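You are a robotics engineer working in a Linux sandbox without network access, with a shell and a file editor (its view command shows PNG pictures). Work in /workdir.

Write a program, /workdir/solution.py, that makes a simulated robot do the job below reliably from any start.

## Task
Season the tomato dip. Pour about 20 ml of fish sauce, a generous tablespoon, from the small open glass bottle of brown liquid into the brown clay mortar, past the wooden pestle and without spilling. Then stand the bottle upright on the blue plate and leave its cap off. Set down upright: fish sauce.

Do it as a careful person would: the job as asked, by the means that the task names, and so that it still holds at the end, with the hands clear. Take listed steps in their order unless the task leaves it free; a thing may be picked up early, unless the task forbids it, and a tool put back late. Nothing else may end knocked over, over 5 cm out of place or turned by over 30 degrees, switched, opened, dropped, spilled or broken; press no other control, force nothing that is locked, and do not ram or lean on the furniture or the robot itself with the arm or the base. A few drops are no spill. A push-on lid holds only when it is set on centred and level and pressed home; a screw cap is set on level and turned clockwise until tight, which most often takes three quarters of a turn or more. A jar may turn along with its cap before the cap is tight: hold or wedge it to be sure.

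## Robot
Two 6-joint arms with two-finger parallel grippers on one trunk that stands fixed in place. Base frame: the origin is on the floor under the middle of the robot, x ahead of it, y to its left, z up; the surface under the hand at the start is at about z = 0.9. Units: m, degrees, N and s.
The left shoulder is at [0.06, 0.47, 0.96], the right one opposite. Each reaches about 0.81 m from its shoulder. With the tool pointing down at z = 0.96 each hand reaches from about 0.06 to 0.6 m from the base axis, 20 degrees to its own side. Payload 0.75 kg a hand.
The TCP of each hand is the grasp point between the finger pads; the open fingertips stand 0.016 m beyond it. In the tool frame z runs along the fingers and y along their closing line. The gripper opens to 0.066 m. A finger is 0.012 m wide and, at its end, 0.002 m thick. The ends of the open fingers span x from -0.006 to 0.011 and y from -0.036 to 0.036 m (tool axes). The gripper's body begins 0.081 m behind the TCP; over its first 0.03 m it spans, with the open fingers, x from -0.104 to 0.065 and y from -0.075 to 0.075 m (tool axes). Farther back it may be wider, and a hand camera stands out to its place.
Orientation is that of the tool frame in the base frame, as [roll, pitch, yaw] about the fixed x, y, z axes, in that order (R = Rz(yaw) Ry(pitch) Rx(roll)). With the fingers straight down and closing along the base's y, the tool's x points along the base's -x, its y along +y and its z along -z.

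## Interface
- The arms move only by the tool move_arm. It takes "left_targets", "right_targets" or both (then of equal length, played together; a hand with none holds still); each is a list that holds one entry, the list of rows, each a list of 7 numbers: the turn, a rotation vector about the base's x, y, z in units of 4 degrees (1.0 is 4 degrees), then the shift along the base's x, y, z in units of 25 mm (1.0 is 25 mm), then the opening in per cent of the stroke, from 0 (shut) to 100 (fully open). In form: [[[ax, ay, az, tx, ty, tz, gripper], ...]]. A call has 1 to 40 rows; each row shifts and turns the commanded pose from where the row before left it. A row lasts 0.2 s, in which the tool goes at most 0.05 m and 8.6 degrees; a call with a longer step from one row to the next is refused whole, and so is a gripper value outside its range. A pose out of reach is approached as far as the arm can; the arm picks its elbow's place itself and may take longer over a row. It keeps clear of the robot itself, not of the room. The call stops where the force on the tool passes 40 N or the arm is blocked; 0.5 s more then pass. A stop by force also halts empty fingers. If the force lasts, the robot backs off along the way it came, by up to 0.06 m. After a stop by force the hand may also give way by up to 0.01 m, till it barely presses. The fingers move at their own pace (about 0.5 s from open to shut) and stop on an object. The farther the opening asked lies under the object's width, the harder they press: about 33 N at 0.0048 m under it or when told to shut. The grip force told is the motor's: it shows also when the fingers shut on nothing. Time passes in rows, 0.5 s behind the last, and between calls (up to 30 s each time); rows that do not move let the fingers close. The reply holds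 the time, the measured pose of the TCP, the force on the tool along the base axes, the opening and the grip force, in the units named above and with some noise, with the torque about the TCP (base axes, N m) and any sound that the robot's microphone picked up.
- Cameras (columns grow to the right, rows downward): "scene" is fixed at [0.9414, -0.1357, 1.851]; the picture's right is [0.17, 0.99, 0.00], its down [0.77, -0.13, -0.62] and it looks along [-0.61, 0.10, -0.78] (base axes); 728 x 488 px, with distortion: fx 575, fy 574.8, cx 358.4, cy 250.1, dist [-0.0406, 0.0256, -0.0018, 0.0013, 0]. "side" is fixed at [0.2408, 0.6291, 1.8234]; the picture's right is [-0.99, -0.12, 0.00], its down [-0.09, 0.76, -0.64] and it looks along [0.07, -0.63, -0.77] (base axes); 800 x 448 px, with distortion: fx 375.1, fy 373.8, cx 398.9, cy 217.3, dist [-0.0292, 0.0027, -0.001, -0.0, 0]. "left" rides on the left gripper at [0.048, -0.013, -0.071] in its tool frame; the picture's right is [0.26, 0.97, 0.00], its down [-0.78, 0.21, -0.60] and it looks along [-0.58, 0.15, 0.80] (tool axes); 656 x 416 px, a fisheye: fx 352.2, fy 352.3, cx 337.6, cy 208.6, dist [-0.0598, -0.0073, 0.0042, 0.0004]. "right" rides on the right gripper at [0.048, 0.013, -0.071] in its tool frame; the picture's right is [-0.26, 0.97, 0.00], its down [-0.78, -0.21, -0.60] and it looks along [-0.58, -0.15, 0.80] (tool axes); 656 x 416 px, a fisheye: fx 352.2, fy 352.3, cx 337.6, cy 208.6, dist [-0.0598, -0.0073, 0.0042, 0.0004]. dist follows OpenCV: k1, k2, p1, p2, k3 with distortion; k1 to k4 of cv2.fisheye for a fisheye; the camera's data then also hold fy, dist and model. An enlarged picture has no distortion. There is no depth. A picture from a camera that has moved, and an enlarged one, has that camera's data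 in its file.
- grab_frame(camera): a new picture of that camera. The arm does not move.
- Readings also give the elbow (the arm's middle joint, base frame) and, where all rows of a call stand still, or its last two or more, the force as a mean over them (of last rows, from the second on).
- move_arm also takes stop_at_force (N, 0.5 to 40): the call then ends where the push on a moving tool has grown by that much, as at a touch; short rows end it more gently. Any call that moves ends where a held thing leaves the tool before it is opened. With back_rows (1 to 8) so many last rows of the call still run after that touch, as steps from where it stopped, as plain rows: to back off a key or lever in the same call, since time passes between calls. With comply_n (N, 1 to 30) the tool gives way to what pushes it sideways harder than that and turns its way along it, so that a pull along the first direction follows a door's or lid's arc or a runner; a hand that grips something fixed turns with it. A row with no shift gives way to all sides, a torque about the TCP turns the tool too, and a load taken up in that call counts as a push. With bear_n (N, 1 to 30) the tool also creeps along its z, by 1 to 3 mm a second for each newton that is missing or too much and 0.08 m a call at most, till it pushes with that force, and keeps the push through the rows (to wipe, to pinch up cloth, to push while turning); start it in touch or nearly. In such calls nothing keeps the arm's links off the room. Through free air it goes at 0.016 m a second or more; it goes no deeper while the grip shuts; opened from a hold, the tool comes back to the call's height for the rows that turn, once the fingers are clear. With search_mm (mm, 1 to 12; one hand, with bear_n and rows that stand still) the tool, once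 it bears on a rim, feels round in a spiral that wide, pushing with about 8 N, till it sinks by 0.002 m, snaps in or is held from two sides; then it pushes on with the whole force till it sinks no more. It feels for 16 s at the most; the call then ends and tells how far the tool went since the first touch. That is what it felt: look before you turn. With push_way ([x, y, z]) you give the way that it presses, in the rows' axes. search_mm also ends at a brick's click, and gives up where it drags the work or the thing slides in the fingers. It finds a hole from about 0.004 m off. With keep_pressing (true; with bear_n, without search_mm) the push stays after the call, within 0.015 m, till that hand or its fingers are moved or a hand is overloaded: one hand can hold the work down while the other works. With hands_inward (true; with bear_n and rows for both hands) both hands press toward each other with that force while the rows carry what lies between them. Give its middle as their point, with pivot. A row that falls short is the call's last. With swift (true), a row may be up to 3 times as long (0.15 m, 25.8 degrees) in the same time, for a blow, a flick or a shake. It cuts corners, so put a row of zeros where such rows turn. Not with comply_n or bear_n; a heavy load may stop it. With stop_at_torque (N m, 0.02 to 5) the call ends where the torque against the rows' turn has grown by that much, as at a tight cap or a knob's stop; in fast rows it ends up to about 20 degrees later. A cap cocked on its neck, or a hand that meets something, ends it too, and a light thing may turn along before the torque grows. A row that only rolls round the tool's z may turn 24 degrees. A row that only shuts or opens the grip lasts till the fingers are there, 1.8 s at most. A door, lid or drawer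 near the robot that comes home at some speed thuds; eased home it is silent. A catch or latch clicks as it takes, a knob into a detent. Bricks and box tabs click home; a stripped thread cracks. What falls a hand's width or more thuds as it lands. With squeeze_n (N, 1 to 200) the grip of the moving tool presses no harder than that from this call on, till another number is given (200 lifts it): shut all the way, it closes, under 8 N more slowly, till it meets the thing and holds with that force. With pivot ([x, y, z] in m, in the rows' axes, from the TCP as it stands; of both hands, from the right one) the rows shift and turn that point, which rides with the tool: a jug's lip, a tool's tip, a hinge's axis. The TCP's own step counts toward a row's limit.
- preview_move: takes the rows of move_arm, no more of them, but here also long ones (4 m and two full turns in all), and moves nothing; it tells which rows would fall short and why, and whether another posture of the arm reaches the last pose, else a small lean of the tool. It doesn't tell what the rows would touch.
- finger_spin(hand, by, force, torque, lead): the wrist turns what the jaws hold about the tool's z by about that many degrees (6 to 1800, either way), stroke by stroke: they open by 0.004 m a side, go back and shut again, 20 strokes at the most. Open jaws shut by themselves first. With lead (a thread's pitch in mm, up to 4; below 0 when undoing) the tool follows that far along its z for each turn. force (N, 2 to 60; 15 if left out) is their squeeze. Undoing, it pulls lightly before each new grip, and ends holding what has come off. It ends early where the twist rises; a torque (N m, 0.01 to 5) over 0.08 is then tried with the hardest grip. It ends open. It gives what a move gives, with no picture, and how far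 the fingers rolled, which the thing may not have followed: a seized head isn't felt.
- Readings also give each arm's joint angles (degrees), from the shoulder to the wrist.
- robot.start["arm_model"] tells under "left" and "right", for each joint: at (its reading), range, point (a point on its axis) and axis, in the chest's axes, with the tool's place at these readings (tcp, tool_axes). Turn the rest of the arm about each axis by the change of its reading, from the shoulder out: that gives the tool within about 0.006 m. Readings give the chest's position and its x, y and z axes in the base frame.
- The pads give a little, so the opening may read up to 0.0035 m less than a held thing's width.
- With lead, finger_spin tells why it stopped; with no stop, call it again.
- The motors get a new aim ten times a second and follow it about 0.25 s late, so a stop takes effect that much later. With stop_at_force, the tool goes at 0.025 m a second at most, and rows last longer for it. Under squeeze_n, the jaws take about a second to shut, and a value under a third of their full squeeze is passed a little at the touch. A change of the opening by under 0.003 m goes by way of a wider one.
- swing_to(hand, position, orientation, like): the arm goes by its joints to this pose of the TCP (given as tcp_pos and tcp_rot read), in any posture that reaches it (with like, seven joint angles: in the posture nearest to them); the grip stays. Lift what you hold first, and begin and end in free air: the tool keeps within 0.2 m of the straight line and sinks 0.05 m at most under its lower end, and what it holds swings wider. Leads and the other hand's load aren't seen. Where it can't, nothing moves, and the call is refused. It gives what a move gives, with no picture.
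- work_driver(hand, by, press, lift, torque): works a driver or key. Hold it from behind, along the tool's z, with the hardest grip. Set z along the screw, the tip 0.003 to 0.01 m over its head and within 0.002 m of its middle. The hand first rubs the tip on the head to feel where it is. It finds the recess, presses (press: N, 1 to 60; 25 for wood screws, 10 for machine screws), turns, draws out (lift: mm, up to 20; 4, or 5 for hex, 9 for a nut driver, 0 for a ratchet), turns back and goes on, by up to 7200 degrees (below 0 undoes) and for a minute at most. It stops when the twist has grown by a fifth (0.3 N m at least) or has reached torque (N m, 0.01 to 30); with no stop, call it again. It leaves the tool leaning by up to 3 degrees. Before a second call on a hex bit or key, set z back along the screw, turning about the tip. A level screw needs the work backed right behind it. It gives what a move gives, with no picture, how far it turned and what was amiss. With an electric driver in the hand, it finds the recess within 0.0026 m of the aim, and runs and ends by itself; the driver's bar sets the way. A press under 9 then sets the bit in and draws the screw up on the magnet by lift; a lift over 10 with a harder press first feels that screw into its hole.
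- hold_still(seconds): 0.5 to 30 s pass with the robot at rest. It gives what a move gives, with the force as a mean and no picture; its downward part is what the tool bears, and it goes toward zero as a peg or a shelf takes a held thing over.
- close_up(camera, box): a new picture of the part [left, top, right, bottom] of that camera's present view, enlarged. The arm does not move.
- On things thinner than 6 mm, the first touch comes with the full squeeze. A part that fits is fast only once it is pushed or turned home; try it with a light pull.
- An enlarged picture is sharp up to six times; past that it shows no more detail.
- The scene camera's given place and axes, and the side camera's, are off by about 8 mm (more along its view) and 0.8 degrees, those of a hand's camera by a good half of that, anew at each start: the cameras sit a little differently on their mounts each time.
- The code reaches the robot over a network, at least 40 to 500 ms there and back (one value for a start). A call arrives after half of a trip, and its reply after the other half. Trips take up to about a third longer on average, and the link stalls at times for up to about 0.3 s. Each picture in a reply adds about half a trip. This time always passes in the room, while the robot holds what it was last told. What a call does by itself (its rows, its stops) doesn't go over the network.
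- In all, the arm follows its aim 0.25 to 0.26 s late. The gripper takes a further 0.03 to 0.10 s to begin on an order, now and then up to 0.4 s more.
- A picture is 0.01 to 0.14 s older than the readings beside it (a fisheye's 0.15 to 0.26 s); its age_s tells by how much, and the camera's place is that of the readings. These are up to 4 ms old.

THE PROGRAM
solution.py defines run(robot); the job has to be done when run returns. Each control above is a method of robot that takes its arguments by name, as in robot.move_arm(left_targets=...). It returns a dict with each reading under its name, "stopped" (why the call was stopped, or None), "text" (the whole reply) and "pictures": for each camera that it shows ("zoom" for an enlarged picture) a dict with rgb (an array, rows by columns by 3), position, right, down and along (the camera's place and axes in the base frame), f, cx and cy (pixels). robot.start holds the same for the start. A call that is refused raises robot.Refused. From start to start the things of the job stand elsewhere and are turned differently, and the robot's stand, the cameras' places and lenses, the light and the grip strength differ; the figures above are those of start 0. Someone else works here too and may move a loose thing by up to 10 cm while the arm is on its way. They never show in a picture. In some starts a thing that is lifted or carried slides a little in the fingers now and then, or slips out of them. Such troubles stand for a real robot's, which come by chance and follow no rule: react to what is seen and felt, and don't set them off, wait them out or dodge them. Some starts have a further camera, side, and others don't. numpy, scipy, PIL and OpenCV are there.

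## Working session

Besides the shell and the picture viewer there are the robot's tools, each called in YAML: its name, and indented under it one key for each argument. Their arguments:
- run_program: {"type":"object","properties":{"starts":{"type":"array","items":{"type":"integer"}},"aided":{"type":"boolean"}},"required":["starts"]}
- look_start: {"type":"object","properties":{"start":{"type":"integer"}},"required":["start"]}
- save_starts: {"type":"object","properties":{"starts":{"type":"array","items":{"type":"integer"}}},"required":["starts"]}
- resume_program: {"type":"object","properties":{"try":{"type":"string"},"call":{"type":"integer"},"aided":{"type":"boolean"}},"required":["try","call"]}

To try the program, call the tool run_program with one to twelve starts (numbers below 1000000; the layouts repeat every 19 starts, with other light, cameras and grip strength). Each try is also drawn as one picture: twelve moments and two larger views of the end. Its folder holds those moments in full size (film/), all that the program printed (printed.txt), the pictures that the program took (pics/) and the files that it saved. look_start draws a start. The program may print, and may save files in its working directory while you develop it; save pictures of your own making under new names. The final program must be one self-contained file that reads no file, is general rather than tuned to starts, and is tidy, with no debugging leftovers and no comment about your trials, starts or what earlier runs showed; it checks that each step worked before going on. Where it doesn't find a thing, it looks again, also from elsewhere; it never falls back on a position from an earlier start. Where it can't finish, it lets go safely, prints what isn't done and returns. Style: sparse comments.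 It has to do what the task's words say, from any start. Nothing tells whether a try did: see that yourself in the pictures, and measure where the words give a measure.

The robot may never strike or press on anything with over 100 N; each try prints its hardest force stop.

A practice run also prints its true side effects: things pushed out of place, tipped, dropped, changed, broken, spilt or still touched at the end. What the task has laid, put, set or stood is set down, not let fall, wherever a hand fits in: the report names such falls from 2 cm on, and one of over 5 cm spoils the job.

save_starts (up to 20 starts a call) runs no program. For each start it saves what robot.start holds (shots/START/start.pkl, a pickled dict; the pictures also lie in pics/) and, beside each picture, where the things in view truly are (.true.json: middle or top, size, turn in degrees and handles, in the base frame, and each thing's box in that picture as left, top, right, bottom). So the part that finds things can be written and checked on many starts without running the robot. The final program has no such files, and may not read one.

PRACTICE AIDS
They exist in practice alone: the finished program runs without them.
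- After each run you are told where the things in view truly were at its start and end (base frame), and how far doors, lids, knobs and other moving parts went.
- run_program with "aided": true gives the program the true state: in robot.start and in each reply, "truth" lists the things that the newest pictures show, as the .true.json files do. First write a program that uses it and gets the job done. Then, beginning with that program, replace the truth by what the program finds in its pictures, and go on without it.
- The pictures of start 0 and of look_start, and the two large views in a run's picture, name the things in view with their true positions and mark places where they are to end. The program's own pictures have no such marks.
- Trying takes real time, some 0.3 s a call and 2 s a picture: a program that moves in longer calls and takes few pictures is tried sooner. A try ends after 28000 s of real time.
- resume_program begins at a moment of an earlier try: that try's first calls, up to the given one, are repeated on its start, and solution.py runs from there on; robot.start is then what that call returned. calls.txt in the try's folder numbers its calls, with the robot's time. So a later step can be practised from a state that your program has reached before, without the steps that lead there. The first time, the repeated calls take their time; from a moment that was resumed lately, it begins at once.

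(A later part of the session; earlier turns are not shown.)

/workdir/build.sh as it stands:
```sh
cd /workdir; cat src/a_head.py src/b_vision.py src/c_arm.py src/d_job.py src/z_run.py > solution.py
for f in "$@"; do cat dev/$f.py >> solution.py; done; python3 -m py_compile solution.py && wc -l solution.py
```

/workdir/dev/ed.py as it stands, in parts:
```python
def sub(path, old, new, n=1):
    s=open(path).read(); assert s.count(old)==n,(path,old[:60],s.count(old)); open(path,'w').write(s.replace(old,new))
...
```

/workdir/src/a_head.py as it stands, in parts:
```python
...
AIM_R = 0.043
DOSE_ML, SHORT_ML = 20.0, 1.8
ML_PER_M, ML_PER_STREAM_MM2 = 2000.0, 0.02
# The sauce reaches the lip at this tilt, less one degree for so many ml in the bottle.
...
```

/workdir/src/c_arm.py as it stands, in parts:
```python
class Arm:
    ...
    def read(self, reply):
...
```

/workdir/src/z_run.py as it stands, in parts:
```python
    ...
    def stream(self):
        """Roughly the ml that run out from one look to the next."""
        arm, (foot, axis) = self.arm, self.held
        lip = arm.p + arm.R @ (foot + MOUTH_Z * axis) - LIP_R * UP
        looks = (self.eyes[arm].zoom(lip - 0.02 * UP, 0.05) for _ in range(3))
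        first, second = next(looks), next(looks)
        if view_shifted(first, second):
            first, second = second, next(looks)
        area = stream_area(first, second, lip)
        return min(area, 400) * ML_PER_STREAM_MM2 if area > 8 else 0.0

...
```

```bash
cd /workdir && cat src/d_job.py
```

```text
def bottle_balls(foot, axis):
    return np.array([[*(foot + z * axis), r] for z, r in (
        (0.024, 0.03), (0.05, 0.029), (0.08, 0.029), (0.105, 0.026), (0.135, 0.018), (0.163, 0.015))])


def gap_between(a, b):
    return (cdist(a[:, :3], b[:, :3]) - a[:, 3:] - b[:, 3]).min()


def overall(margins):
    """One mark for a set of margins, led by the smallest; below zero none will do."""
    margins = np.array(margins)
    return -np.log(np.exp(-3 * margins).mean()) / 3 if margins.min() > 0 else -np.inf


class Job:
    def __init__(self, robot):
        self.robot = robot
        self.arms = [Arm(robot, 'left'), Arm(robot, 'right')]
        self.eyes = {arm: Camera(robot, arm.hand, arm) for arm in self.arms}
        self.fixed = [Camera(robot, name) for name in ('scene', 'side') if name in robot.start['pictures']]
        self.counter = COUNTER
        self.bottle = self.mortar = self.plate = self.pestle = None
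        self.pestle_votes = 0
        self.arm = self.held = self.taken_from = None
        self.full = self.last_tilt = None
        self.poured, self.blind_pours, self.dosed = 0.0, 0, False

    def other(self, arm):
        return self.arms[arm is self.arms[0]]

    # Finding things

    @staticmethod
    def spot_bottle(camera, near, span):
        if max(span) > 0.07:
            near, span = search_bottle(camera.frame(), near, span)[0], (0.015, 0.015, 0)
        pic = camera.zoom(near + 0.09 * UP, 0.1 + max(span))
        foot, _, fits = fit_bottle(pic, *search_bottle(pic, near, span, step=0.002), 1.0, (0.01, 0.01, 0.0003))
        return foot, max(fits[2], fits.mean()) * (fits[2] > 0.3)

    @staticmethod
    def spot_mortar(camera, near, span):
        return find_mortar(camera.frame(), near, span)

    @staticmethod
    def spot_plate(camera, near, span):
        return find_plate(camera.frame(), near, span)

    def locate(self, name, near=WORK_MIDDLE, span=WORK_SPAN):
        """Where the bottle, mortar or plate stands: from the fixed cameras, else from a free hand's."""
        spot, near = getattr(self, 'spot_' + name), np.array([*near[:2], self.counter])
        sightings = []
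        for camera in itertools.chain(self.fixed, self.other_views(near)):
            sightings.append(spot(camera, near, span))
            place, seen = max(sightings, key=lambda s: s[1])
            if seen > (0.6 if len(sightings) < len(self.fixed) else 0.35):
                setattr(self, name, place)
                if camera.arm:
                    self.go_home(camera.arm)
                return
        raise Failed(f'the {name} was not found')

    def locate_again(self, name):
        self.locate(name, getattr(self, name), (0.15, 0.15, 0))

    def has_moved(self, name):
        """Look again with the hand in the way: only a clear shift replaces what is known."""
        before = getattr(self, name)
        self.locate_again(name)
        if np.linalg.norm(getattr(self, name) - before) > 0.022:
            return True
        setattr(self, name, before)
        return False

    def other_views(self, place):
        for arm in sorted(self.arms, key=lambda a: np.linalg.norm(a.shoulder - place)):
            if not self.load(arm):
                self.go_home(arm)
                for _ in self.viewpoints(arm, place + 0.08 * UP, (0.42, 0.5), self.obstacles(arm), 2):
                    yield self.eyes[arm]
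                self.go_home(arm)

    def locate_pestle(self):
        azimuths = np.arange(0, 360, 5)
        for pic in (camera.frame() for camera in self.fixed):
            self.pestle_votes += pestle_scores(pic, find_mortar(pic, self.mortar, (0.06, 0.06, 0))[0], azimuths)
        self.pestle = azimuths[self.pestle_votes.argmax()]

    def survey(self):
        self.locate('mortar')
        self.locate_pestle()
        self.locate('plate')
        self.locate('bottle')

    def align_cameras(self):
        """Shift the fixed cameras so that they see the standing bottle where the hand finds it."""
        self.counter, blind = self.bottle[2], []
        for camera in self.fixed:
            foot, seen = self.spot_bottle(camera, self.bottle, (0.06, 0.06, 0))
            if seen > 0.35:
                camera.place = camera.place + self.bottle - foot
            else:
                blind.append(camera)
        self.fixed.sort(key=lambda camera: camera in blind)

    def sight(self, arm, foot, axis, span):
        """The bottle's foot and axis from the arm's own camera, or None."""
        eye = self.eyes[arm]
        for reach, step in ((0.016, 0.002), (span, 0.004)):
            pic = eye.frame() if reach > 0.05 else eye.zoom(foot + 0.095 * axis, 0.062 + reach)
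            near, leaning = search_bottle(pic, foot, (reach, reach, min(reach, 0.04)), axis, (-6, -3, 0, 3, 6), step)
            near, leaning, fits = fit_bottle(pic, near, leaning, 6.0)
            if fits[0] + fits[1] > 0.4 and fits[2] > 0.3:
                return near, leaning
        return None

    # Planning

    def load(self, arm):
        return [bottle_balls(*self.held)] if arm is self.arm and self.held else []

    def obstacles(self, arm):
        """The other arm, and the bottle where it stands."""
        other, stands = self.other(arm), self.bottle is not None and not self.held
        return [other.balls(other.q, self.load(other))] + [bottle_balls(self.bottle, UP) for _ in range(stands)]

    def pestle_balls(self):
        return np.column_stack([pestle_axis(self.mortar, self.pestle, 12), [PESTLE_R] * 12])

    def clearance(self, balls, others=()):
        X, r = balls[:, :3], balls[:, 3]
        floor, gaps = self.counter, [gap_between(balls, other) for other in others]
        if self.plate is not None:
            floor = floor + PLATE_RIM * (np.linalg.norm((X - self.plate)[:, :2], axis=1) < PLATE_R + 0.5 * r)
        if self.pestle is not None:
            d = X - self.mortar
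            beside = np.hypot(d[:, 0], d[:, 1]) - np.interp(d[:, 2], (0, 0.11), (MORTAR_FOOT_R, MORTAR_R))
            gaps += [(np.hypot(beside.clip(0), (d[:, 2] - MORTAR_H).clip(0)) - r).min(),
                     gap_between(balls, self.pestle_balls())]
        return min((X[:, 2] - floor - r).min() + 0.01, *gaps)

    def rate(self, arm, poses, load=(), margins=()):
        margins = list(margins)
        for p, R in poses:
            q = arm.ik(p, R)
            if q is None or arm.freedom(q) < 0 or q[3] * q[4] * arm.shoulder[1] < 0:
                return -np.inf
            margins += [arm.freedom(q), (self.clearance(arm.balls(q, load)) - 0.005) / 0.025]
        return overall(margins)

    def in_hand(self):
        """The bottle's foot and axis in tool axes, as it is or will be held."""
        return self.held or (-GRIP_Z * side_grip(0)[2], side_grip(0)[2])

    def upright(self, azimuth):
        R = side_grip(azimuth)
        return turn_onto(R @ self.in_hand()[1], UP) @ R

    def plan_stand(self, arm, foot, give=0.0):
        """Mark, foot and hand azimuth for the bottle standing here, or up to give nearer to the arm."""
        plans, nearer = [], unit((arm.shoulder - foot) * [1, 1, 0])
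        for azimuth, short in itertools.product(range(-90, 91, 5), np.arange(0, give + 0.001, 0.01)):
            R = self.upright(azimuth)
            p = foot + short * nearer - R @ self.in_hand()[0]
            mark = self.rate(arm, [(p, R), (p + 0.04 * UP, R), (p - STANDOFF * R[:, 2], R)])
            plans.append((mark - 15 * short, foot + short * nearer, azimuth))
        return max(plans, key=lambda plan: plan[0])

    def pour_poses(self, bearing, azimuth, way, height, swivel=0):
        """From upright beside the mortar to tipped over it; from the third on, only the wrist rolls."""
        foot, axis = self.in_hand()
        rolled = [self.upright(azimuth) @ turn(UP, way * roll) for roll in (34, 68, 96, 90)]
        forward = unit(rolled[-1] @ axis * [1, 1, 0])
        mouth = self.mortar + AIM_R * heading(bearing) - 0.01 * forward + (MORTAR_H + height) * UP
        p = mouth - rolled[-1] @ (foot + MOUTH_Z * axis)
        return [(p - back * forward, R) for back, R in zip((0.11, 0.055, 0, 0), [self.upright(azimuth + swivel)] + rolled)]

    def plan_pour(self, arm):
        plans, load = [], [bottle_balls(*self.in_hand())]
        for bearing in range(0, 360, 20):
            stream = np.array([[*(self.mortar + AIM_R * heading(bearing) + z * UP), 0] for z in (0.07, 0.12, 0.17, 0.22)])
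            past_pestle = gap_between(stream, self.pestle_balls()) / 0.035
            if past_pestle > 0.8:
                for plan in itertools.product([bearing], range(-70, 71, 10), (1, -1), (0.07, 0.085, 0.1)):
                    poses = self.pour_poses(*plan)
                    detour = 3 * np.linalg.norm((poses[0][0] - self.bottle)[:2]) + 40 * (plan[3] - 0.07)
                    plans.append((self.rate(arm, poses, load, [past_pestle]) - detour, plan))
        mark, plan = max(plans, key=lambda plan: plan[0])
        # Upright, the bottle is turned toward the free hand, which reads its level.
        for swivel in -np.sign(arm.shoulder[1]) * np.arange(50, -1, -10):
            if self.rate(arm, self.pour_poses(*plan, swivel)[:1], load) > 0.6:
                break
        return mark, (*plan, swivel)

    def plan_plate(self, arm):
        return self.plan_stand(arm, self.plate + PLATE_FLOOR * UP, PLATE_FLAT_R - BODY_R - 0.009)

    def plan_aside(self):
        """Foot and hand azimuth on the counter, as near as can be to where the bottle was taken from."""
        spots = box_grid(self.taken_from, (0.08, 0.08, 0), 0.02)
        spots = spots[np.linalg.norm(spots - self.taken_from, axis=1).argsort()]
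        for arms in (self.arms if self.dosed else [self.arm], [self.arm]):
            for foot in spots:
                clear = (np.linalg.norm((foot - self.plate)[:2]) > PLATE_R + BODY_R + 0.01
                         and np.linalg.norm((foot - self.mortar)[:2]) > MORTAR_R + BODY_R + 0.01)
                if clear and all(self.plan_stand(arm, foot)[0] > 0 for arm in arms):
                    return self.plan_stand(self.arm, foot)[1:]
        raise Failed('no free place for the bottle')

    def choose_arm(self):
        """The arm for what is left to do. One that pours but can't reach the plate hands on by way of the counter."""
        options = []
        for arm, branch in itertools.product(self.arms, (1, -1)):
            arm.work_branch = branch
            to_bottle, to_plate = self.plan_stand(arm, self.bottle)[0], self.plan_plate(arm)[0]
            marks = [to_plate, to_plate] if self.dosed else [self.plan_pour(arm)[0], max(to_plate, -1)]
            options.append((np.minimum([to_bottle, *marks], 1.2) @ [1, 2, 1], arm, branch))
        mark, arm, arm.work_branch = max(options, key=lambda option: option[0])
        if mark == -np.inf:
            raise Failed('no arm reaches both the bottle and its goal')
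        return arm

    # Moving

    def swing(self, arm, q, others):
        """Go by the joints if the way is clear."""
        gaps = [self.clearance(arm.balls(step), others) for step in np.linspace(arm.q, q, 25)]
        if min(gaps) < min(0.04, gaps[0] - 0.002, gaps[-1] - 0.002):
            return False
        try:
            arm.swing(q)
        except self.robot.Refused:
            return False
        return True

    def travel(self, arm, p, R):
        """Go straight if the way is clear, else over the top."""
        self.go_home(self.other(arm))
        others, top = self.obstacles(arm), max(arm.p[2], p[2])
        overs = [[(np.r_[arm.p[:2], z], arm.R), (np.r_[p[:2], z], R)] for z in top + np.arange(0, 0.26, 0.05)]
        for via in [[], overs[0][:1]] + overs:
            path = arm.line(via + [(p, R)])
            if path is not None:
                gaps = [self.clearance(arm.balls(q, self.load(arm)), others) for q in [arm.q] + path]
                if min(gaps) > min(0.02, gaps[0] - 0.004, gaps[-1] - 0.004):
                    arm.follow(path)
                    return arm.go(p, R)
        raise Failed('no clear way for the hand')

    def viewpoints(self, arm, target, distances, others, count):
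        """Swing the arm's camera to one place after another from where it looks down on the target."""
        views, used = [], []
        for bearing, slope, distance in itertools.product(range(0, 360, 15), (1.3, 1.12), distances):
            eye = target + distance * unit(heading(bearing) + slope * UP)
            line = np.column_stack([np.linspace(eye, target, 8)[:-2], [0] * 6])
            in_sight = gap_between(line, others[0][:len(arm.HAND)]) / 0.04
            for roll, branch in itertools.product(range(0, 360, 20), (1, -1)):
                q = arm.ik(*self.eyes[arm].tool_pose(eye, target, roll), branch)
                if q is not None and arm.freedom(q) > 0:
                    room = (self.clearance(arm.balls(q), others) - 0.03) / 0.03
                    views.append((overall([arm.freedom(q), room, in_sight]) * slope ** 6, bearing, q))
        for mark, bearing, q in sorted(views, key=lambda view: -view[0]):
            if len(used) < count and mark > 0 and all(abs(bearing - b) > 20 for b in used) and self.swing(arm, q, others):
                used.append(bearing)
                yield

    def go_home(self, arm):
        for _ in range(6):
            if arm.at_home() or self.swing(arm, arm.home, self.obstacles(arm)):
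                return
            arm.move((arm.p + 0.04 * UP - 0.02 * arm.R[:, 2], arm.R))

    def back_off(self, arm, distance):
        if distance:
            arm.move((arm.p - distance * arm.R[:, 2], arm.R), step=0.012)

    # Taking and putting

    def standoff(self, arm):
        mark, _, azimuth = self.plan_stand(arm, self.bottle)
        if mark == -np.inf:
            raise Failed('the bottle is out of reach')
        R = side_grip(azimuth)
        return self.bottle + GRIP_Z * UP - STANDOFF * R[:, 2], R

    def get_ready(self, arm):
        p, R = self.standoff(arm)
        for height in np.arange(0.13, 0.35, 0.04):
            q = arm.ik(p + height * UP, R)
            if q is not None and self.swing(arm, q, self.obstacles(arm)):
                return
        raise Failed('no clear way to the bottle')

    def close_in(self, arm):
        """Bring the open fingers round the bottle, guided by the hand camera. False if it isn't where it was."""
        p, R = self.standoff(arm)
        self.travel(arm, p, R)
        for gap, slack in ((STANDOFF, 0.02), (0.06, 0.02), (0.028, 0.012), (0, 0.008)):
            if gap < STANDOFF:
                arm.go(self.bottle + GRIP_Z * UP - gap * R[:, 2], R, 0.002, step=0.012)
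            seen = self.sight(arm, self.bottle, UP, 0.12)
            if seen is None or angle_between(seen[1], UP) > 12:
                self.back_off(arm, STANDOFF - gap)
                self.locate_again('bottle')
                return False
            error = turn_onto(seen[1], UP) if gap > 0.05 else np.eye(3)
            arm.retrim(error)
            before, self.bottle = self.bottle, arm.p + error @ (seen[0] - arm.p)
            if np.linalg.norm((self.bottle - before)[:2]) > slack:
                self.back_off(arm, STANDOFF - gap)
                self.align_cameras()
                self.locate_again('mortar')
                return False
        return True

    def measure_hold(self):
        """Find how the bottle sits in the fingers, by their opening and the hand camera. True if it sits well."""
        arm, (foot, axis) = self.arm, self.in_hand()
        if arm.width < 0.012:
            self.bottle, self.held = np.r_[(arm.p + arm.R @ foot)[:2], self.counter], None
            return False
        if arm.width < 0.04:
            foot = foot - (foot @ axis + np.interp(arm.width, (0.02, 0.04), (0.14, 0.11))) * axis
        seen = self.sight(arm, arm.p + arm.R @ foot, arm.R @ axis, 0.04)
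        foot, axis = self.held = ((seen[0] - arm.p) @ arm.R, seen[1] @ arm.R) if seen else (foot, axis)
        height, outward = -foot @ axis, (foot - (foot @ axis) * axis)[2]
        return abs(height - GRIP_Z) < 0.01 and -0.03 < outward < 0.007 and angle_between(axis, side_grip(0)[2]) < 12

    def check_hold(self):
        sits_well = self.measure_hold()
        if not self.held:
            raise Failed('the bottle slipped out')
        return sits_well

    def pick(self, arm):
        self.arm = arm
        self.get_ready(arm)
        self.locate_again('bottle')
        for _ in range(6):
            if self.close_in(arm):
                self.align_cameras()
                self.taken_from = self.bottle
                arm.grip(0)
                self.held = self.in_hand()
                arm.move((arm.p + 0.035 * UP, arm.R), step=0.008)
                if self.measure_hold():
                    return
                if self.held:
                    self.lower(np.r_[arm.p[:2], self.counter - arm.R[2] @ self.held[0]], arm.R)
                self.release()
                self.locate_again('bottle')
        raise Failed('the bottle could not be picked up')

    def lower(self, p, R):
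        """Go down till the hand no longer follows because the bottle stands, as it should with the TCP at p."""
        arm, start, stalls = self.arm, self.arm.p[2], 0
        while arm.p[2] > p[2] - 0.025:
            height = arm.p[2]
            arm.move((np.r_[p[:2], height - 0.004], R), step=0.003)
            stalls = stalls + 1 if height - arm.p[2] < 0.0018 else 0
            # Joint friction stalls the hand too, above all before it has begun to sink.
            expected = arm.p[2] < min(start - 0.012, p[2] + 0.01)
            if stalls >= (3 if expected else 10) or stalls and arm.push > 20:
                return arm.move((arm.p + 0.0007 * stalls * UP, R))
        raise Failed('the bottle met no support')

    def release(self):
        arm = self.arm
        if self.held:
            self.bottle = arm.p + arm.R @ self.held[0]
        arm.grip(100)
        self.held = None
        self.back_off(arm, STANDOFF)

    def hover(self, foot, azimuth):
        R = self.upright(azimuth)
        self.travel(self.arm, foot + 0.035 * UP - R @ self.held[0], R)
        self.check_hold()

    def set_down(self, foot, azimuth):
        R = self.upright(azimuth)
        p = foot - R @ self.held[0]
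        self.arm.go(p + 0.03 * UP, R, step=0.006)
        self.lower(p, R)
        self.release()

    def stand_on_plate(self):
        for _ in range(4):
            self.locate_again('plate')
            mark, foot, azimuth = self.plan_plate(self.arm)
            if mark == -np.inf:
                raise Failed(f'the {self.arm.hand} arm does not reach the plate')
            self.hover(foot, azimuth)
            if not self.has_moved('plate'):
                return self.set_down(foot, azimuth)
        raise Failed('the plate keeps moving')

    def withdraw(self):
        """Stand what is held on the counter, and take both hands home."""
        if self.held:
            self.measure_hold()
        if self.held:
            self.level_off()
            self.has_moved('mortar')
            self.has_moved('plate')
            place = self.plan_aside()
            self.hover(*place)
            self.set_down(*place)
        for arm in self.arms:
            if arm.opening < 100:
                arm.grip(100)
            self.go_home(arm)
```

```bash
cd /workdir && sh build.sh hook && ls && ls dev && cat dev/hook.py dev/sm.py && cat dev/pours3.py && python3 dev/sm.py 016
```

```text
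1197 solution.py
__pycache__
build.sh
dev
old
pics
runs
shots
solution.py
src
start0
base.py
e1.py
e2.py
e3.py
e4.py
ed.py
fl.py
hook.py
inhand.py
kin.py
low.py
mock.py
mock2.py
mock3.py
mont.py
pours.py
pours2.py
pours3.py
rl.py
sim.py
sm.py
t.py
t10.py
t11.py
t12.py
t13.py
t14.py
t15.py
t16.py
t2.py
t3.py
t4.py
t5.py
t6.py
t7.py
t8.py
t9.py
vis.py
vis2.py
weigh.py
weigh2.py


import pickle, traceback, time as _time
np.set_printoptions(precision=4, suppress=True, linewidth=200)
_LOG, _STATE = [], {'truth': {}, 't': 0, 'n': 0, 'depth': 0}


class _Spy:
    def __init__(s, robot):
        s._r, s.start, s.Refused = robot, robot.start, robot.Refused
        s._see(robot.start)

    def _see(s, r):
        for t in r.get('truth') or []:
            _STATE['truth'][t['name']] = t
        _STATE['t'] = r.get('time_s', _STATE['t'])

    def __getattr__(s, name):
        def call(**kw):
            _STATE['n'] += 1
            r = getattr(s._r, name)(**kw)
            s._see(r)
            _LOG.append((_STATE['n'], name, kw, {k: v for k, v in r.items() if k != 'pictures'}))
            if r.get('stopped') or 'sound' in r:
                print('   !!', _STATE['n'], name, r.get('stopped'), r.get('sound'))
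            return r
        return call


def _short(x):
    if isinstance(x, (Arm,)): return x.hand
    if isinstance(x, Camera): return x.name
    if isinstance(x, dict): return 'pic'
    if isinstance(x, Job): return ''
    if isinstance(x, (tuple, list)): return '(' + ' '.join(map(_short, x)) + ')'
    if isinstance(x, np.ndarray): return str(x) if x.size <= 6 else 'M'
    if isinstance(x, float): return f'{x:.4f}'
    return str(x)


def _true(name):
    t = _STATE['truth'].get(name)
    return f" TRUE {t['centre']} tilt {t['tilt']} z {t['foot_top_z']}" if t else ''


def _trace(owner, name, after=None, args=True):
    f = owner[name] if isinstance(owner, dict) else getattr(owner, name)

    def g(*a, **k):
        out = f(*a, **k)
        print(f"[{_STATE['n']:3d} {_STATE['t']:5.1f}] {name} {_short(a) if args else ''} -> {_short(out)}", after(*a) if after else '')
        return out
    if isinstance(owner, dict): owner[name] = g
    else: setattr(owner, name, g)


_B = 'fish sauce bottle'
_NAMES = {'bottle': _B, 'mortar': 'clay mortar', 'plate': 'dinner plate'}
_posed = Camera.posed
_PICS = {}
def _posed2(self, pic):
    out = _posed(self, pic)
    if pic is not self.wide: _PICS[_STATE['n']] = {k: v for k, v in out.items() if k != 'rgb'}
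    return out
Camera.posed = _posed2
_fit = fit_bottle
def fit_bottle(pic, *a, **k):
    out = _fit(pic, *a, **k)
    _PICS.get(_STATE['n'], {})['fit'] = out
    _STATE['fit'] = out[2]
    return out
for _n in ('find_mortar', 'find_plate', 'sauce_level'): _trace(globals(), _n, args=False)
_trace(Job, 'roll', lambda s, *a: f'tilt {s.tilt():.2f} rows {len(a[0])}', False)
_trace(Job, 'locate', lambda s, n, *a: f'{n} {getattr(s, n)}' + _true(_NAMES[n]), False)
_trace(Job, 'locate_pestle', lambda s: s.pestle)
_trace(Job, 'has_moved')
_trace(Job, 'choose_arm', lambda s: [a.work_branch for a in s.arms])
_trace(Job, 'sight', lambda s, a, *r: f"{_STATE['fit']} tcp {a.p}" + _true(_B), False)
_trace(Job, 'close_in', lambda s, a: f"trim {np.degrees(Rot.from_matrix(a.trim).as_rotvec())}")
_trace(Job, 'measure_hold', lambda s: (f"h {-s.held[0] @ s.held[1]:.4f} out {(s.held[0] - (s.held[0] @ s.held[1]) * s.held[1])[2]:.4f} lean {angle_between(s.held[1], side_grip(0)[2]):.1f}" if s.held else 'lost') + f" w {s.arm.width}")
_trace(Job, 'read_level', lambda s: f"{_STATE['fit']}" + _true(_B))
_trace(Job, 'measure_dose', lambda s, *a: f"poured {s.poured:.1f}", False)
_trace(Job, 'stream', lambda s: f"tilt {s.tilt():.2f}" + _true(_B))
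_trace(Job, 'lower', lambda s, p, R: f"over floor {s.arm.p[2] - p[2]:.4f}", False)
_trace(Job, 'release', lambda s, *a: f"at {s.bottle}")
_trace(Job, 'carry_to_mortar')
_trace(Job, 'trickle', lambda s: f'est {s.poured:.1f}')
_trace(globals(), 'view_shifted', args=False)
_trace(Job, 'plan_aside')
_trace(Arm, 'swing', lambda s, q: f"q {s.q}")
_spot = Job.spot_bottle
def _spot2(c, *a):
    out = _spot(c, *a)
    print(f"[{_STATE['n']:3d} {_STATE['t']:5.1f}] spot_bottle {c.name} {_short(out)} {_STATE['fit']}")
    return out
Job.spot_bottle = staticmethod(_spot2)
_run = run


def run(robot):
    import sys
    out, sys.stdout = sys.stdout, open('trace.txt', 'w', buffering=1)
    try:
        _run(_Spy(robot))
    except Exception:
        print(traceback.format_exc()[-400:])
    finally:
        print('END', _STATE['n'], _STATE['t'], 'cpu', _time.process_time())
        pickle.dump((_LOG, _PICS), open('log.pkl', 'wb'))
        sys.stdout = out
        print(''.join(l for l in open('trace.txt') if not l.startswith('[')))
import sys,glob,re
for d in sorted(glob.glob(f'/workdir/runs/{sys.argv[1]}_*'),key=lambda d:int(d.split('start')[-1])):
    s=d.split('/')[-1]+': '; last=None
    for l in open(d+'/trace.txt'):
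        m=re.match(r'\[ *(\d+) +([\d.]+)\] (\w+) .*?-> (.*)',l)
        if not m:
            if not l.startswith(('[','Poured','END')): s+=' «'+l.strip()[:90]+'»'
            continue
        n,name,out=m[1],m[3],m[4]
        if name=='choose_arm': s+=out.split()[0]+' '
        if name=='close_in' and out.startswith('False'): s+=f'again#{n} '
        if name=='sight' and out.startswith('None'): s+=f'UNSEEN#{n} '
        if name=='has_moved' and out.startswith('True'): s+=f'MOVED#{n} '
        if name=='measure_hold':
            w=out.split(); h='lost' if 'lost' in out else (round(float(w[2])*1e3),round(float(w[4])*1e3),round(float(w[6])))
            if last is None or 'lost' in (h,last) or max(abs(a-b) for a,b in zip(h,last))>1: s+=f'hold#{n}{h}{"" if w[0]=="True" else "!"} '.replace(', ','/'); last=h
        if name=='stream':
            w=out.split(); k=globals().get('k',0)+1
            if float(w[0])>0 or globals().get('on'): s+=(f'{float(w[0])*50:.0f} ' if globals().get('on') else f'[{k}@{float(w[2]):.1f}: {float(w[0])*50:.0f} '); on=True
            tl=float(w[2])
        if name=='view_shifted' and out.startswith('True'): s+='~'
        if name=='trickle': s+=f'@{tl:.1f}] est{out.split()[-1]} '; on=False
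        if name=='read_level' and out.startswith('None'): s+=f'NOLEVEL#{n} '
        if name=='measure_dose': s+='='+out.split()[-1]+' '; k=0
        if name=='lower': s+=f'low{float(out.split()[-1])*1e3:.0f} '
    print(s)
exec(open('/workdir/dev/pours2.py').read().split("if __name__")[0])
P=load(sys.argv[1:]); y=np.array([p['ml'] for p in P])
def feats(p):
    i=p['i'];o=p['obs'][i:];a=o[:,1];dt=p['dt'][i:];dj=p['dj'][i:]
    return dict(a=a.sum()/100,adt=(a*dt).sum()/200,a0=a[0]/100,alast=a[-1]/100,n=(a>0).sum(),T=((a>0)*dt).sum()/2,dj=dj[1:].sum(),djlast=dj[-1]*(len(a)>1),dj0=dj[0],one=1,
      sq=np.sqrt(a/100).sum(),left=(p['arm']=='l')*a.sum()/100,dtilt=o[-1,2]-o[0,2],steps=(o[1:,4]==3).sum(),N=len(a))
F=[feats(p) for p in P]
import itertools
for k in (1,2,3):
    res=[]
    for c in itertools.combinations(F[0],k):
        X=np.array([[f[n] for n in c] for f in F]); w=np.linalg.lstsq(X,y,rcond=None)[0]; H=X@np.linalg.pinv(X)
        res.append((np.sqrt(np.mean(((y-X@w)/(1-np.diag(H)))**2)),c,w))
    for r in sorted(res,key=lambda r:r[0])[:5]: print(round(r[0],2),r[1],r[2])
print(len(y),y.std())
016_start41: right again#16 hold#34(69/0/1) hold#40(154/12/3)! =0.0  «Trouble: the bottle slid in the fingers.»hold#53(158/12/3)! low0 right hold#101(69/-1/1) =2.2 hold#114(74/-1/2) [7@85.2: 203 79 85 121 0 @85.4] est12.0 hold#154(77/-2/4) =7.6 hold#159(83/-2/7)! [7@85.8: 113 0 331 @86.8] est16.5 =15.0  «Trouble: the bottle slid in the fingers.»low0 right hold#252(94/18/12)! low13 hold#286(89/16/10)! low12 hold#323(68/1/1) =15.2 [1@85.3: 85 44 0 @85.3] est17.8 =17.0 [5@85.3: 131 @85.3] est19.6 hold#381(71/1/1) =17.8 [3@84.2: 234 @84.2] est22.5 =17.2 hold#407(75/1/2) [9@86.5: 161 @86.5] est20.4 =18.0 [5@86.1: 202 @86.1] est22.0 =20.0 hold#477(80/0/4)! low6 
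016_start46: left again#15 hold#37(69/0/1) =0.0 [9@85.4: 76 21 54 92 57 171 61 27 62 @86.5] est12.4 =14.0 [7@87.1: 47 292 @87.8] est20.8 =19.2 low-3 
016_start49: right hold#30(69/0/0) =0.0 [5@84.0: 8 70 125 0 374 @85.1] est11.5 =8.4 [7@85.6: 61 133 268 @85.9] est17.6 =18.8 low-5 
016_start50: right hold#34(69/1/1) =0.0 [7@85.3: 29 95 117 124 163 213 @86.0] est14.8 =7.4 [8@87.0: 303 @87.0] est13.5 =12.0 [5@87.1: 85 194 @87.1] est17.6 =14.4 [5@87.2: 35 400 @87.6] est23.1 =18.6 low-4 
016_start52: right hold#33(69/1/0) =0.0 [2@82.8: 21 0 0 70 145 @85.0] est4.7 =3.0 [4@84.8: 174 70 115 151 @85.4] est13.2 =6.4 [6@85.4: 226 334 @85.4] est17.6 =12.4 [5@85.4: 47 209 @85.9] est17.5 =15.6 [4@85.9: 227 @85.9] est20.1 =16.4 [6@86.4: 112 @86.4] est18.6 =19.0 low-3 
016_start53: right hold#28(69/0/0) =0.0 [8@85.1: 170 80 0 205 400 @86.2] est17.1 =9.2 [4@85.6: 84 70 210 @86.0] est16.5 =11.6 ~[7@87.5: 193 195 @87.5] est19.4 =21.4 low-5 
016_start54: right hold#29(92/17/12)! low13 hold#67(68/0/0) hold#76(69/-3/0) =0.0 hold#82(71/-5/1) [5@84.6: 136 77 0 176 167 133 @85.1] est13.8 =10.8 hold#124(74/-5/0) [2@83.3: 115 0 0 0 @84.7] est13.1 =11.2 hold#151(78/-6/1) [11@86.5: 107 0 0 0 92 48 141 @87.3] est19.0 =16.4 [6@87.2: 80 48 0 @87.3] est19.0 hold#249(87/-6/4)! =17.6  «Trouble: the bottle slid in the fingers.»low-0 right hold#303(68/1/0) =15.8 [4@86.4: 37 0 @86.6] est16.5 hold#340(70/-4/1) =17.0 [3@85.7: 65 0 @85.8] est18.3 =17.0 [6@85.8: 175 @85.8] est20.5 hold#395(76/-5/3) =18.0 [7@86.6: 85 @86.6] est19.7 =20.4 low6 
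016_start55: right again#17 hold#38(69/1/0) =0.0 [6@85.5: 136 143 0 0 0 138 75 137 @87.2] est12.6 hold#99(76/2/2) =16.2 hold#104(92/1/7)! [2@85.5: 36 0 @85.7] est16.9 hold#120(97/1/9)! =16.6  «Trouble: the bottle slid in the fingers.»low-2 right hold#182(101/-2/1)! low-2 hold#212(92/-2/0)! low-1 hold#248(68/0/1) hold#254(150/-18/1)! NOLEVEL#257 NOLEVEL#260 NOLEVEL#263 NOLEVEL#266  «The level does not show; going by the drops seen.»=16.6  «Trouble: the bottle slid in the fingers.»low-2 right hold#320(68/0/0) =15.8 hold#332(77/-2/4) [8@86.3: 100 0 @86.3] est17.8 =17.2 [7@86.4: 83 0 @86.4] est18.9 =18.2 hold#416(81/-3/6)! low-6 
016_start56: right again#19 hold#44(69/0/0) =0.0 [6@84.8: 44 257 239 @85.6] est10.8 =6.4 [6@86.3: 224 187 @86.4] est14.6 =9.6 [4@85.4: 33 136 146 @86.1] est15.9 =11.4 [6@86.0: 111 106 133 @86.0] est18.4 =13.8 [1@83.9: 25 0 0 0 @85.1] est14.3 =13.4 [8@86.7: 79 38 0 @86.7] est15.7 =16.4 [5@86.7: 189 @86.7] est20.2 =17.2 [5@86.4: 142 @86.4] est20.0 =17.8 [7@87.3: 377 @87.3] est25.3 =22.8 low4 
016_start58: right hold#35(71/-1/1) =0.0 [6@85.4: 213 107 0 180 41 0 @86.0] est10.8 =9.8 [4@86.0: 218 116 @86.0] est16.5 =12.4 [6@86.6: 200 @86.6] est16.4 =14.4 [7@87.3: 162 @87.3] est17.6 =18.6 low-2 
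```

```bash
cd /workdir && cp -r src old/src_016 && cat dev/ed.py && python3 - <<'E'
exec(open('/workdir/dev/ed.py').read())
sub(A,"DOSE_ML, SHORT_ML = 20.0, 1.8","DOSE_ML, SHORT_ML = 20.0, 2.2")
sub(A,"ML_PER_M, ML_PER_STREAM_MM2 = 2000.0, 0.02","ML_PER_M, ML_PER_STREAM_MM2 = 2030.0, 0.016")
sub(Z,"if area > 8 else 0.0","if area > 26 else 0.0")
E
sed -i 's/float(w\[0\])\*50/float(w[0])*62.5/g' dev/sm.py; sh build.sh hook
```

```text
def sub(path, old, new, n=1):
    s=open(path).read(); assert s.count(old)==n,(path,old[:60],s.count(old)); open(path,'w').write(s.replace(old,new))
def between(path, a, b, new):
    s=open(path).read(); i=s.index(a); j=s.index(b,i) if b else len(s); open(path,'w').write(s[:i]+new+s[j:])
A,B,C,J,Z,H=['/workdir/'+f for f in 'src/a_head.py src/b_vision.py src/c_arm.py src/d_job.py src/z_run.py dev/hook.py'.split()]
1197 solution.py
```

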